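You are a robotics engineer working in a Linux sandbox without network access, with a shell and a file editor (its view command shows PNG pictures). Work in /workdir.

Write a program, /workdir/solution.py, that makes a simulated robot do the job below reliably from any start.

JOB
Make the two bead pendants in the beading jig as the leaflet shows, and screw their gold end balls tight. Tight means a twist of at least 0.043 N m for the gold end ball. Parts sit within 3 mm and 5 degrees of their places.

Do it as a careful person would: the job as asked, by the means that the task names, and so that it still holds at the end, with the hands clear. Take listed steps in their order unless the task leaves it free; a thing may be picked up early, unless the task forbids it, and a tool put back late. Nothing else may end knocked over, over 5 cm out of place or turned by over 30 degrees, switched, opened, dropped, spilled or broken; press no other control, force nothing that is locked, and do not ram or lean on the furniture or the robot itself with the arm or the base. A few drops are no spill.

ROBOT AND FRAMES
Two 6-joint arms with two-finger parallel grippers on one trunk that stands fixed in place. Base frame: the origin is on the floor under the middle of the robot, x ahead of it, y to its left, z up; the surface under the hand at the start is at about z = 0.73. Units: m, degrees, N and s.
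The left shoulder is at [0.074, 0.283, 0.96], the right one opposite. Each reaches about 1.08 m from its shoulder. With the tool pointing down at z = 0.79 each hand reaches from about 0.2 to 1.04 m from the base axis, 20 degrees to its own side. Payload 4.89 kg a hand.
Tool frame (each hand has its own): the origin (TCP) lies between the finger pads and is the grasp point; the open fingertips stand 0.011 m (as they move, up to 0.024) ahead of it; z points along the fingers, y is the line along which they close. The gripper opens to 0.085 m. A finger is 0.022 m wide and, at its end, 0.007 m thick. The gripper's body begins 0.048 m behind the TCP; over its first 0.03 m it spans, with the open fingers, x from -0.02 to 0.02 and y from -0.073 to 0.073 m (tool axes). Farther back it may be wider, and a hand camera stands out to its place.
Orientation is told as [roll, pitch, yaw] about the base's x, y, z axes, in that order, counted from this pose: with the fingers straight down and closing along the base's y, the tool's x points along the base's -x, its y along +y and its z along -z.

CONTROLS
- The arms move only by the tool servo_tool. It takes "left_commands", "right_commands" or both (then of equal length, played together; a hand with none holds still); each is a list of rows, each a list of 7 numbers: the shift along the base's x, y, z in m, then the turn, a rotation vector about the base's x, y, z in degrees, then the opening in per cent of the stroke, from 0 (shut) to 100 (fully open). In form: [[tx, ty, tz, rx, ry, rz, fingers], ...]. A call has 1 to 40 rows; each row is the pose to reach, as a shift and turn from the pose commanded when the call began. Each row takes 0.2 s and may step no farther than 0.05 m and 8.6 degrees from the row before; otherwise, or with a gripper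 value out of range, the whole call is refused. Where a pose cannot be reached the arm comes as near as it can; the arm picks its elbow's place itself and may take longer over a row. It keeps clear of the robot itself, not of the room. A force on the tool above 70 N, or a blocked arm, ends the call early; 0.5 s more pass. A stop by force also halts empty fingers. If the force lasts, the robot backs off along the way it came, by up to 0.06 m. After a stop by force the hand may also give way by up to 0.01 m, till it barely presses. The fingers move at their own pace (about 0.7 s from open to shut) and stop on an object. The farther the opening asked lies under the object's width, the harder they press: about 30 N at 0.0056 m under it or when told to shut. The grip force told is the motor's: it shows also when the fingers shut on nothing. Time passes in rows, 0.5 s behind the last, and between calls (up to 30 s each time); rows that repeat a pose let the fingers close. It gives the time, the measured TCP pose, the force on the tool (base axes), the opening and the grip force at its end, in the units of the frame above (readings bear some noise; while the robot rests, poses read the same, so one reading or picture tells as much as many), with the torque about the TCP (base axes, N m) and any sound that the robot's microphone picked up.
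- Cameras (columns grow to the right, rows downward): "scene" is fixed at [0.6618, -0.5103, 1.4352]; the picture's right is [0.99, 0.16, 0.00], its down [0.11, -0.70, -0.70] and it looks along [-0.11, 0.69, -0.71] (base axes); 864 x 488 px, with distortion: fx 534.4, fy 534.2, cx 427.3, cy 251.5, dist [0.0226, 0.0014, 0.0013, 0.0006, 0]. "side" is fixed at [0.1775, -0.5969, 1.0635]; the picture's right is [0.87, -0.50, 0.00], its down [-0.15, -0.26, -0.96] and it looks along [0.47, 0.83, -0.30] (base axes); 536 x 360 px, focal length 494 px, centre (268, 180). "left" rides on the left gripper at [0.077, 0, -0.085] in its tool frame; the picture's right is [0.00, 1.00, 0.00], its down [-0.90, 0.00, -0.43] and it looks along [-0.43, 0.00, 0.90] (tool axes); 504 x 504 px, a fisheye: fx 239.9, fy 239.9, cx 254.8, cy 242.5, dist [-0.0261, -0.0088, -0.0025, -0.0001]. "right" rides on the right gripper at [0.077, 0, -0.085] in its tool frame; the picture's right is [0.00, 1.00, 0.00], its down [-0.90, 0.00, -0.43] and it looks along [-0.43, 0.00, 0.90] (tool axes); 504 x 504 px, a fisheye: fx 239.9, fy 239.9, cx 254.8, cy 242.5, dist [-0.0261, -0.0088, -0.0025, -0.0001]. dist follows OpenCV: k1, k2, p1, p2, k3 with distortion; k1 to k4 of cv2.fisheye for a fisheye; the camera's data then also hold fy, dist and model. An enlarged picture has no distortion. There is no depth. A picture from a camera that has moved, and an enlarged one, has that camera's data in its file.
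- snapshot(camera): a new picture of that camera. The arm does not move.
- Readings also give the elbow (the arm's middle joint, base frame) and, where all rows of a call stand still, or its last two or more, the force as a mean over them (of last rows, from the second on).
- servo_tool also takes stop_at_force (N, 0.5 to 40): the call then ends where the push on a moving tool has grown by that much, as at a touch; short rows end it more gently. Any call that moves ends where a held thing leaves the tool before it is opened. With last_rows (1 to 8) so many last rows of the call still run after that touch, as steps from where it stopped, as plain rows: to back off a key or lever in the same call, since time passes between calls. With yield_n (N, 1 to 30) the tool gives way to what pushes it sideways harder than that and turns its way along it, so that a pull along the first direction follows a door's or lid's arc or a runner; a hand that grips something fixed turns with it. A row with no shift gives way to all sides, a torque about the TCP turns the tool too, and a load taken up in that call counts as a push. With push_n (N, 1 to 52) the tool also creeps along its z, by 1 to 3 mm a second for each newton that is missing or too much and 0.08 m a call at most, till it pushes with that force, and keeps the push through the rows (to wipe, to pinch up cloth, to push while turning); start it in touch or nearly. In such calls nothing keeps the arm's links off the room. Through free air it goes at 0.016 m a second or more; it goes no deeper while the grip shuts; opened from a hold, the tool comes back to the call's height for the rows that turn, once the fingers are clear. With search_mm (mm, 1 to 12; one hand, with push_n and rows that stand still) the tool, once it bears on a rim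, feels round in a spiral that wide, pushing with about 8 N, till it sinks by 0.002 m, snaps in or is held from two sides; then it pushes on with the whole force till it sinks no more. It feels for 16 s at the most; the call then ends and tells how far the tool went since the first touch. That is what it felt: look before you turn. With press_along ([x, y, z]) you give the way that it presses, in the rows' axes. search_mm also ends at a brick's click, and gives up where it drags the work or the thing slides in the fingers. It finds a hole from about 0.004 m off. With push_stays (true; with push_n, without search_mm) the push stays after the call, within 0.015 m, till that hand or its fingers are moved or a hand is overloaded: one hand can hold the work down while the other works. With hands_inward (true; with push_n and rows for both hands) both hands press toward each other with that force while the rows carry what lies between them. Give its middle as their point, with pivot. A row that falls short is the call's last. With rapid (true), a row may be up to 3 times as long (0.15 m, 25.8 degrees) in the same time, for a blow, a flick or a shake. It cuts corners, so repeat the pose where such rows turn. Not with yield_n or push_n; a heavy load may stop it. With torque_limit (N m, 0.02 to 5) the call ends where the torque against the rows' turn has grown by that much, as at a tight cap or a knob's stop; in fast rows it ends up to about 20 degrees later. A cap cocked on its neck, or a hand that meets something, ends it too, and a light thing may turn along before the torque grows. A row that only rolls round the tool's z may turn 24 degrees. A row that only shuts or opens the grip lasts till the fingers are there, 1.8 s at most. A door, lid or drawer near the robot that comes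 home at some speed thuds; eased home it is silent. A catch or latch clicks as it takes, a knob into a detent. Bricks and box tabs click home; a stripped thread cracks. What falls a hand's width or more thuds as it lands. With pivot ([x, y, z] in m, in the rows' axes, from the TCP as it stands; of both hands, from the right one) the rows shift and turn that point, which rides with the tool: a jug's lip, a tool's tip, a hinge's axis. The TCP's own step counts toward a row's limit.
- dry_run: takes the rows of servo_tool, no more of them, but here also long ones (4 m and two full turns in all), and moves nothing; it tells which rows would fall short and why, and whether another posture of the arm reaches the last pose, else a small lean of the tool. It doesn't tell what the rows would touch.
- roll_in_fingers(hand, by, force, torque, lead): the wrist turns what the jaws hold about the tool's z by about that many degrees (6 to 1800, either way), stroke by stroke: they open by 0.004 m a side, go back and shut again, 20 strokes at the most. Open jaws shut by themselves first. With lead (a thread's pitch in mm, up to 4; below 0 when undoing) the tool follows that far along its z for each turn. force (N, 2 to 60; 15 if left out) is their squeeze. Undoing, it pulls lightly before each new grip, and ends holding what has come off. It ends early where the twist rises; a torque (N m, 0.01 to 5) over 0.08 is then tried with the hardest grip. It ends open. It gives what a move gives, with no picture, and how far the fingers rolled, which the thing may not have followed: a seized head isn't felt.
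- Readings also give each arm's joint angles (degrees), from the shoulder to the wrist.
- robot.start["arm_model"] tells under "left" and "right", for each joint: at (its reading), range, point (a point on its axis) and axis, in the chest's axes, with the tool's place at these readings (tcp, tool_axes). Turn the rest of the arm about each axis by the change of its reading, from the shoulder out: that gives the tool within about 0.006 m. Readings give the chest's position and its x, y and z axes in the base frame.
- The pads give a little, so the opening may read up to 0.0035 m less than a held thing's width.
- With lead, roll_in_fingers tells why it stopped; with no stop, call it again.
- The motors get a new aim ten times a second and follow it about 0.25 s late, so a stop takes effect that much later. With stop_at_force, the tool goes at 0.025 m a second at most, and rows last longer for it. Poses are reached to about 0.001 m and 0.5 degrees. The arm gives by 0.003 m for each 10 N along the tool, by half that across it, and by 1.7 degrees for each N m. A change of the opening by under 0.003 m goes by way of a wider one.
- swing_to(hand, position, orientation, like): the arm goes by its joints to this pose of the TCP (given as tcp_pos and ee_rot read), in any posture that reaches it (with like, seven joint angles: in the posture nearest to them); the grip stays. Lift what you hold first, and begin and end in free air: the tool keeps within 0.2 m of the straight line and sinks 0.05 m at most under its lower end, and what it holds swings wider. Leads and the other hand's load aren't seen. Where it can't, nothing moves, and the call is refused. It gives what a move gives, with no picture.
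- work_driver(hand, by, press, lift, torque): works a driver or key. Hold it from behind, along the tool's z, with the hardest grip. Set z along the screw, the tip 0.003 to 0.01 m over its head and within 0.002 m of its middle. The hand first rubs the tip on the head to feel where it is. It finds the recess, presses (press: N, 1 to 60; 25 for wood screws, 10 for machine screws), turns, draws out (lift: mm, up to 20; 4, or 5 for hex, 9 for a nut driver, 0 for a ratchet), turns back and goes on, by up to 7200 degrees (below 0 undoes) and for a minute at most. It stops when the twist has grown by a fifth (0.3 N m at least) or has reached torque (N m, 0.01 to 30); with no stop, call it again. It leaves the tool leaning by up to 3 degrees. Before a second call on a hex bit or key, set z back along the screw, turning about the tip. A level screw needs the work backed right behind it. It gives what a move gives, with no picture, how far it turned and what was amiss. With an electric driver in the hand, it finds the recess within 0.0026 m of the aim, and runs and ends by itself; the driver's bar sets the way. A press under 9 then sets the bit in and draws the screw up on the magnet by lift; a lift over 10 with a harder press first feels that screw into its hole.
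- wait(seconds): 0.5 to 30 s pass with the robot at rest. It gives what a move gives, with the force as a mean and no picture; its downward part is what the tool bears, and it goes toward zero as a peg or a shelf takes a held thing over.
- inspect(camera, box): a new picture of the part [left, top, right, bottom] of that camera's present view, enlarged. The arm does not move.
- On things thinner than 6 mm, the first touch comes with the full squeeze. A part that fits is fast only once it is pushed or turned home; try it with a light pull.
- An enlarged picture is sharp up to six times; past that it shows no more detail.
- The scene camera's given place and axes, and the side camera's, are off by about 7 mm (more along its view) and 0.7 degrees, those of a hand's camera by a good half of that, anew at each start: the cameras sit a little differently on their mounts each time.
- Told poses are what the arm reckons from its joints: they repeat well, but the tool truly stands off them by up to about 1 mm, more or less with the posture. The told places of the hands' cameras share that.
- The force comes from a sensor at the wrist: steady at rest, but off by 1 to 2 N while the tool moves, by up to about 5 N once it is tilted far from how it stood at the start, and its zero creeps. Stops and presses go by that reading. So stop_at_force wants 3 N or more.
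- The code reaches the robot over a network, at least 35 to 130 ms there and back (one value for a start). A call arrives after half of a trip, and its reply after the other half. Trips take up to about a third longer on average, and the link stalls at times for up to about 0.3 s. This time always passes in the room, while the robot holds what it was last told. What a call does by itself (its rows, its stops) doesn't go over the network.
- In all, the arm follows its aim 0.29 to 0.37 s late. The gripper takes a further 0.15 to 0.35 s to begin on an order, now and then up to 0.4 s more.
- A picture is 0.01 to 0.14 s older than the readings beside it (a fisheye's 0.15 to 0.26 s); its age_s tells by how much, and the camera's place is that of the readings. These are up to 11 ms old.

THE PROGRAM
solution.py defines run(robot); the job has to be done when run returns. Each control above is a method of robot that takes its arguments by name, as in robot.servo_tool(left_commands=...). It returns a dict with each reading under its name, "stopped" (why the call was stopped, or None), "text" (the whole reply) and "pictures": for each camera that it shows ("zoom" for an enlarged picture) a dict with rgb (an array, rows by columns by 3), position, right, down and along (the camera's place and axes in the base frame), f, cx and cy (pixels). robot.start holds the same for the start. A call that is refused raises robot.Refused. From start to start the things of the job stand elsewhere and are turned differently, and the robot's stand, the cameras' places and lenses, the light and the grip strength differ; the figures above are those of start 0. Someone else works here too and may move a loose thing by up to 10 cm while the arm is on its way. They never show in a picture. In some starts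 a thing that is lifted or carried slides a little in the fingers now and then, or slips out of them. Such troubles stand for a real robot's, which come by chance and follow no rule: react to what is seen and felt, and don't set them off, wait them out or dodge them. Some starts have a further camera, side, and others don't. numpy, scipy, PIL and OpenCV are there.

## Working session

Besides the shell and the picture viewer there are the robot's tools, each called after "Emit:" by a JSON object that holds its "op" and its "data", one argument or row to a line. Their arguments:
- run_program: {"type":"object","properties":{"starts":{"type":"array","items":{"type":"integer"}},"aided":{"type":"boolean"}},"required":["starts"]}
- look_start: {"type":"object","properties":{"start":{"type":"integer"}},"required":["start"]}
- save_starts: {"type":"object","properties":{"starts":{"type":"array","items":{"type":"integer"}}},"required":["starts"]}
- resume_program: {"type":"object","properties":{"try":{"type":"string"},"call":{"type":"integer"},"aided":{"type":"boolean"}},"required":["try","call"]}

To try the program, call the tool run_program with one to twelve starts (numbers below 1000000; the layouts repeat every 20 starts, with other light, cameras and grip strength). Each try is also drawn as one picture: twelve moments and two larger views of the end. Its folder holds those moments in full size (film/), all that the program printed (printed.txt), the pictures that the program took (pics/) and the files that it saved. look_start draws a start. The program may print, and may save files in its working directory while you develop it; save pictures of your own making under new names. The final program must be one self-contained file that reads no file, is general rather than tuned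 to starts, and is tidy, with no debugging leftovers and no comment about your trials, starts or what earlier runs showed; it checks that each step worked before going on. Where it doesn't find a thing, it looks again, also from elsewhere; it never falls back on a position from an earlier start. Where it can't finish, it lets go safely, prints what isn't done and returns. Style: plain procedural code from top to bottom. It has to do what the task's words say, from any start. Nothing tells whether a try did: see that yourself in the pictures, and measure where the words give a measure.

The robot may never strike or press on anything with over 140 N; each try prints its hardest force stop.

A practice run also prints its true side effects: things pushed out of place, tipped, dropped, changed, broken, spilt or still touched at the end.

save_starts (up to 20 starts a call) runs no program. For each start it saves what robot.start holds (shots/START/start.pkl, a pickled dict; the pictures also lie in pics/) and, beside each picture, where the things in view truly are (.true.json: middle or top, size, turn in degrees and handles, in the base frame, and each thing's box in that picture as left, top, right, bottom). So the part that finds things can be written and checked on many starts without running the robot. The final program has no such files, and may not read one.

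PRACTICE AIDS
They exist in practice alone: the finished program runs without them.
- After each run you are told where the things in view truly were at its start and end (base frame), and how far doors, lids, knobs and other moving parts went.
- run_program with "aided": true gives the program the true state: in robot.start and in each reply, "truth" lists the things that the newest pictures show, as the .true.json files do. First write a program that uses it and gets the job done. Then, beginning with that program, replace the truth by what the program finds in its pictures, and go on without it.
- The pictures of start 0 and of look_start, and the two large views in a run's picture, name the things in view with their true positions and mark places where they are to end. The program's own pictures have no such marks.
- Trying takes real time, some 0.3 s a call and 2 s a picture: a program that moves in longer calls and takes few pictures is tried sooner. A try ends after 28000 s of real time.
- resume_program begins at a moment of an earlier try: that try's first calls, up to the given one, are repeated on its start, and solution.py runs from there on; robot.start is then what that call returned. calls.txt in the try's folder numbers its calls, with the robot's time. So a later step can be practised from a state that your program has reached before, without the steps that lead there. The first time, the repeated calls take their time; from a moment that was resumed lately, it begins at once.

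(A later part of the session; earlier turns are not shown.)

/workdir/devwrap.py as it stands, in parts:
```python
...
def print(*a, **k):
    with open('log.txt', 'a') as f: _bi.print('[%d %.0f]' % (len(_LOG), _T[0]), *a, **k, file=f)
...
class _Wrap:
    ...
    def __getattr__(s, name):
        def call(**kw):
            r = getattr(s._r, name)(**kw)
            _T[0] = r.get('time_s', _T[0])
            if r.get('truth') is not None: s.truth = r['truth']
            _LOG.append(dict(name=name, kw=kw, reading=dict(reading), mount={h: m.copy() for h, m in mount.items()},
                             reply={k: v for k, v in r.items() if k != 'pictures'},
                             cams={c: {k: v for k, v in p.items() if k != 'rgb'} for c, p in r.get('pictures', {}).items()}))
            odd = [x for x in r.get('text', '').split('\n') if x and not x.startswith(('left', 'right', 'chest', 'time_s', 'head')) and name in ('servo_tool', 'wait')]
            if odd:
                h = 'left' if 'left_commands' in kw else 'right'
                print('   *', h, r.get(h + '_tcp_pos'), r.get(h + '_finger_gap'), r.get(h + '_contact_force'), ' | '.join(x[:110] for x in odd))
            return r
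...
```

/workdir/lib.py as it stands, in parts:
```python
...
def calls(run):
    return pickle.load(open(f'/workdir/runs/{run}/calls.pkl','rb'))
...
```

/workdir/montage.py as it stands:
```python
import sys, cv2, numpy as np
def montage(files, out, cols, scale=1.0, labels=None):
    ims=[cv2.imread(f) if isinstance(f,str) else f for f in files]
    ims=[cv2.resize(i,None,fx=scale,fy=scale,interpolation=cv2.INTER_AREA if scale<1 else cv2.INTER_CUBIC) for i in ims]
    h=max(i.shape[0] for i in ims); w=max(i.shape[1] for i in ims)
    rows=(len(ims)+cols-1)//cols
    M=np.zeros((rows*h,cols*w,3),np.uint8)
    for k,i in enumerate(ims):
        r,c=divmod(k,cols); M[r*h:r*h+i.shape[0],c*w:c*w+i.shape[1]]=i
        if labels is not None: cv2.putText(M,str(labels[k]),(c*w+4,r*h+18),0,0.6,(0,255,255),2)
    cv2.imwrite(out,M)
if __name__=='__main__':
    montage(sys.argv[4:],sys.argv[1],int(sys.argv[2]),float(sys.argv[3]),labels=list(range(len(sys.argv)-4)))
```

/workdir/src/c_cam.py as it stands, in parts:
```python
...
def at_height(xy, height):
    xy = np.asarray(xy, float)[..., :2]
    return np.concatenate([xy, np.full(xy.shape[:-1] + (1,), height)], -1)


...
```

View /workdir/tmp/m1.png

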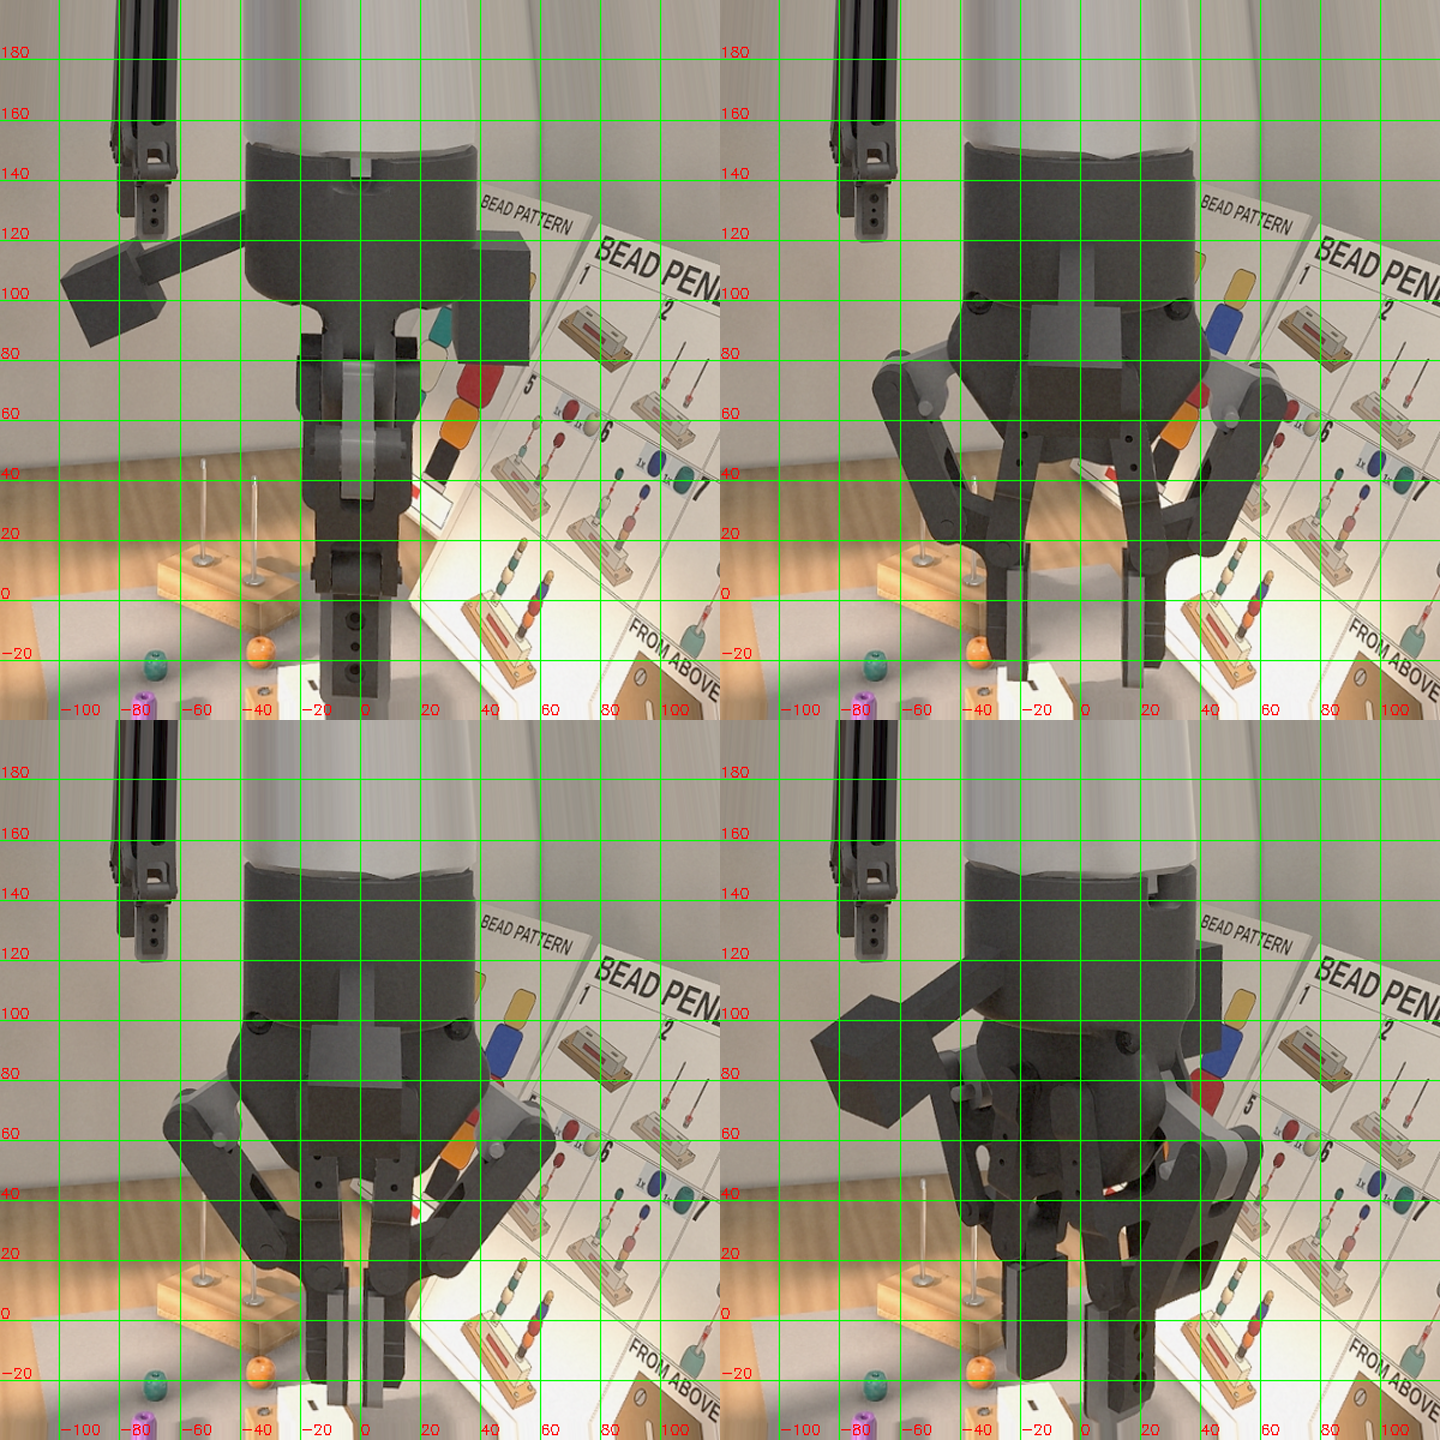

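```bash
cd /workdir && ls src && python3 - <<'E'
from lib import *
L=calls('010_start7')
print(L[12]['reply']['text']); print(repr(L[12]['reply']['stopped'])); print(L[13]['reply']['text'][:600]); print(L[13]['kw'])
print([k for k in L[12]['reply']])
for run in ('010_start7','010_start3'):
    L=calls(run)
    for c in L:
        for t,k in c.get('dbg',[]):
            if t=='hover':
                h=c['kw']['camera']; print(h,(np.array(c['reading'][h+'_tcp_pos'])-at_height(k['t']['centre'],0.805))*1000, c['reading'][h+'_ee_rot'])
E
```

```text
a_head.py
b_arm.py
c_cam.py
d_jig.py
e_bead.py
time_s: 25.4
left_tcp_pos: [0.4502, 0.3801, 1.0001]
left_ee_rot: [0.0, 0.0, 0.0]
left_contact_force: [0.0, -0.1, 0.0]
left_torque: [0.01, 0.02, 0.01]
left_finger_gap: 0.0853
left_grasp_force: 0.1
left_joint angles: [-14.1, -13.7, 0.0, 123.2, 109.5, 90.0, -14.1]
left_elbow: [-0.0361, 0.389, 1.373]
right_tcp_pos: [0.637, 0.0963, 0.7846]
right_ee_rot: [0.0, -0.1, 0.1]
right_contact_force: [-0.5, -0.3, 0.5]
right_torque: [0.05, -0.05, 0.0]
right_finger_gap: 0.0
right_grasp_force: 21.8
right_joint angles: [31.9, 50.4, 0.0, 70.9, 121.5, 90.0, 31.7]
right_elbow: [0.3351, -0.241, 1.2309]
right joints allow a turn about the tool's z of: [140.0, -200.0]
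chest position: [-0.0001, 0.0, 0.96]
chest axes: [[1.0, 0.0, 0.0], [0.0, 1.0, 0.0], [0.0, 0.0, 1.0]]
stopped in row 6 (right hand): the force on the tool changed by as much as was asked; the commanded pose now lies on the row's line, as far along as the tool got
"stopped in row 6 (right hand): the force on the tool changed by as much as was asked; the commanded pose now lies on the row's line, as far along as the tool got"
time_s: 26.9
left_tcp_pos: [0.4502, 0.38, 1.0001]
left_ee_rot: [0.0, 0.0, 0.0]
left_contact_force: [0.1, -0.1, 0.0]
left_torque: [0.0, 0.01, 0.0]
left_finger_gap: 0.0853
left_grasp_force: 0.0
left_joint angles: [-14.1, -13.7, 0.0, 123.2, 109.5, 90.0, -14.1]
left_elbow: [-0.0361, 0.389, 1.373]
right_tcp_pos: [0.6374, 0.0964, 0.9003]
right_ee_rot: [0.0, 0.0, 0.1]
right_contact_force: [-0.6, -0.4, -0.7]
right_torque: [0.06, -0.09, -0.02]
right_finger_gap: 0.0853
right_grasp_force: 0.0
right_joint angles: [31.9, 43.4, 0.0, 65.5, 108.9, 90.0, 31.7]
right_elbow: [0.3041, -0.26, 1.2691]
right joints 
{'right_commands': [[0.0001251662427925737, 0.0001123032402581825, 0.03846666666666665, 0.0, 0.0, 0.0, 100.0], [0.00025033248558525845, 0.00022460648051635113, 0.07693333333333341, 0.0, 0.0, 0.0, 100.0], [0.00037549872837783216, 0.00033690972077453363, 0.11540000000000006, 0.0, 0.0, 0.0, 100.0]]}
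['stopped', 'text', 'time_s', 'left_tcp_pos', 'left_ee_rot', 'left_contact_force', 'left_torque', 'left_finger_gap', 'left_grasp_force', 'left_joint angles', 'left_elbow', 'right_tcp_pos', 'right_ee_rot', 'right_contact_force', 'right_torque', 'right_finger_gap', 'right_grasp_force', 'right_joint angles', 'right_elbow', "right joints allow a turn about the tool's z of", 'chest position', 'chest axes', 'stopped in row 6 (right hand)', 'truth']
right [ 0.   0.7 -0.3] [0.0, 0.0, 0.1]
right [0.  0.5 0.1] [0.0, 0.0, 0.1]
right [0.1 0.8 0. ] [0.0, 0.0, 0.1]
right [-0.2  0.1 -0.5] [0.0, 0.0, 0.1]
right [0.7 0.3 0. ] [0.0, 0.0, 0.1]
right [-0.1  0.5 -0.4] [0.0, 0.0, 0.1]
right [ 0.1  0.2 -0.3] [0.0, 0.0, 0.1]
left [-0.1 -0.5  0.3] [-0.1, 0.1, 0.1]
left [-0.3 -0.8  0.2] [-0.1, 0.1, 0.1]
left [-0.3 -0.4  0. ] [0.0, 0.1, 0.0]
left [-0.5 -0.6  0.1] [-0.1, 0.0, 0.1]
right [ 0.4 -0.3  0. ] [0.0, 0.2, -0.1]
right [ 0.1 -0.3 -0.4] [0.0, 0.2, -0.1]
right [ 0.5 -0.1 -0.3] [0.0, 0.2, -0.1]
right [ 0.1  0.  -0.5] [0.0, 0.2, 0.0]
right [ 0.3 -0.4 -0.1] [0.0, 0.1, -0.1]
left [-0.6 -0.2  0.2] [-0.2, 0.0, 0.0]
left [ 0.1  0.4 -0.1] [-0.2, -0.1, 0.0]
left [-0.5 -0.2 -0.1] [-0.2, 0.0, 0.0]
left [-0.4  0.4 -0.1] [-0.2, 0.0, 0.0]
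left [-0.4 -0.4 -0.4] [-0.2, 0.0, 0.1]
left [-0.3  0.5  0.1] [-0.2, 0.0, 0.0]
```

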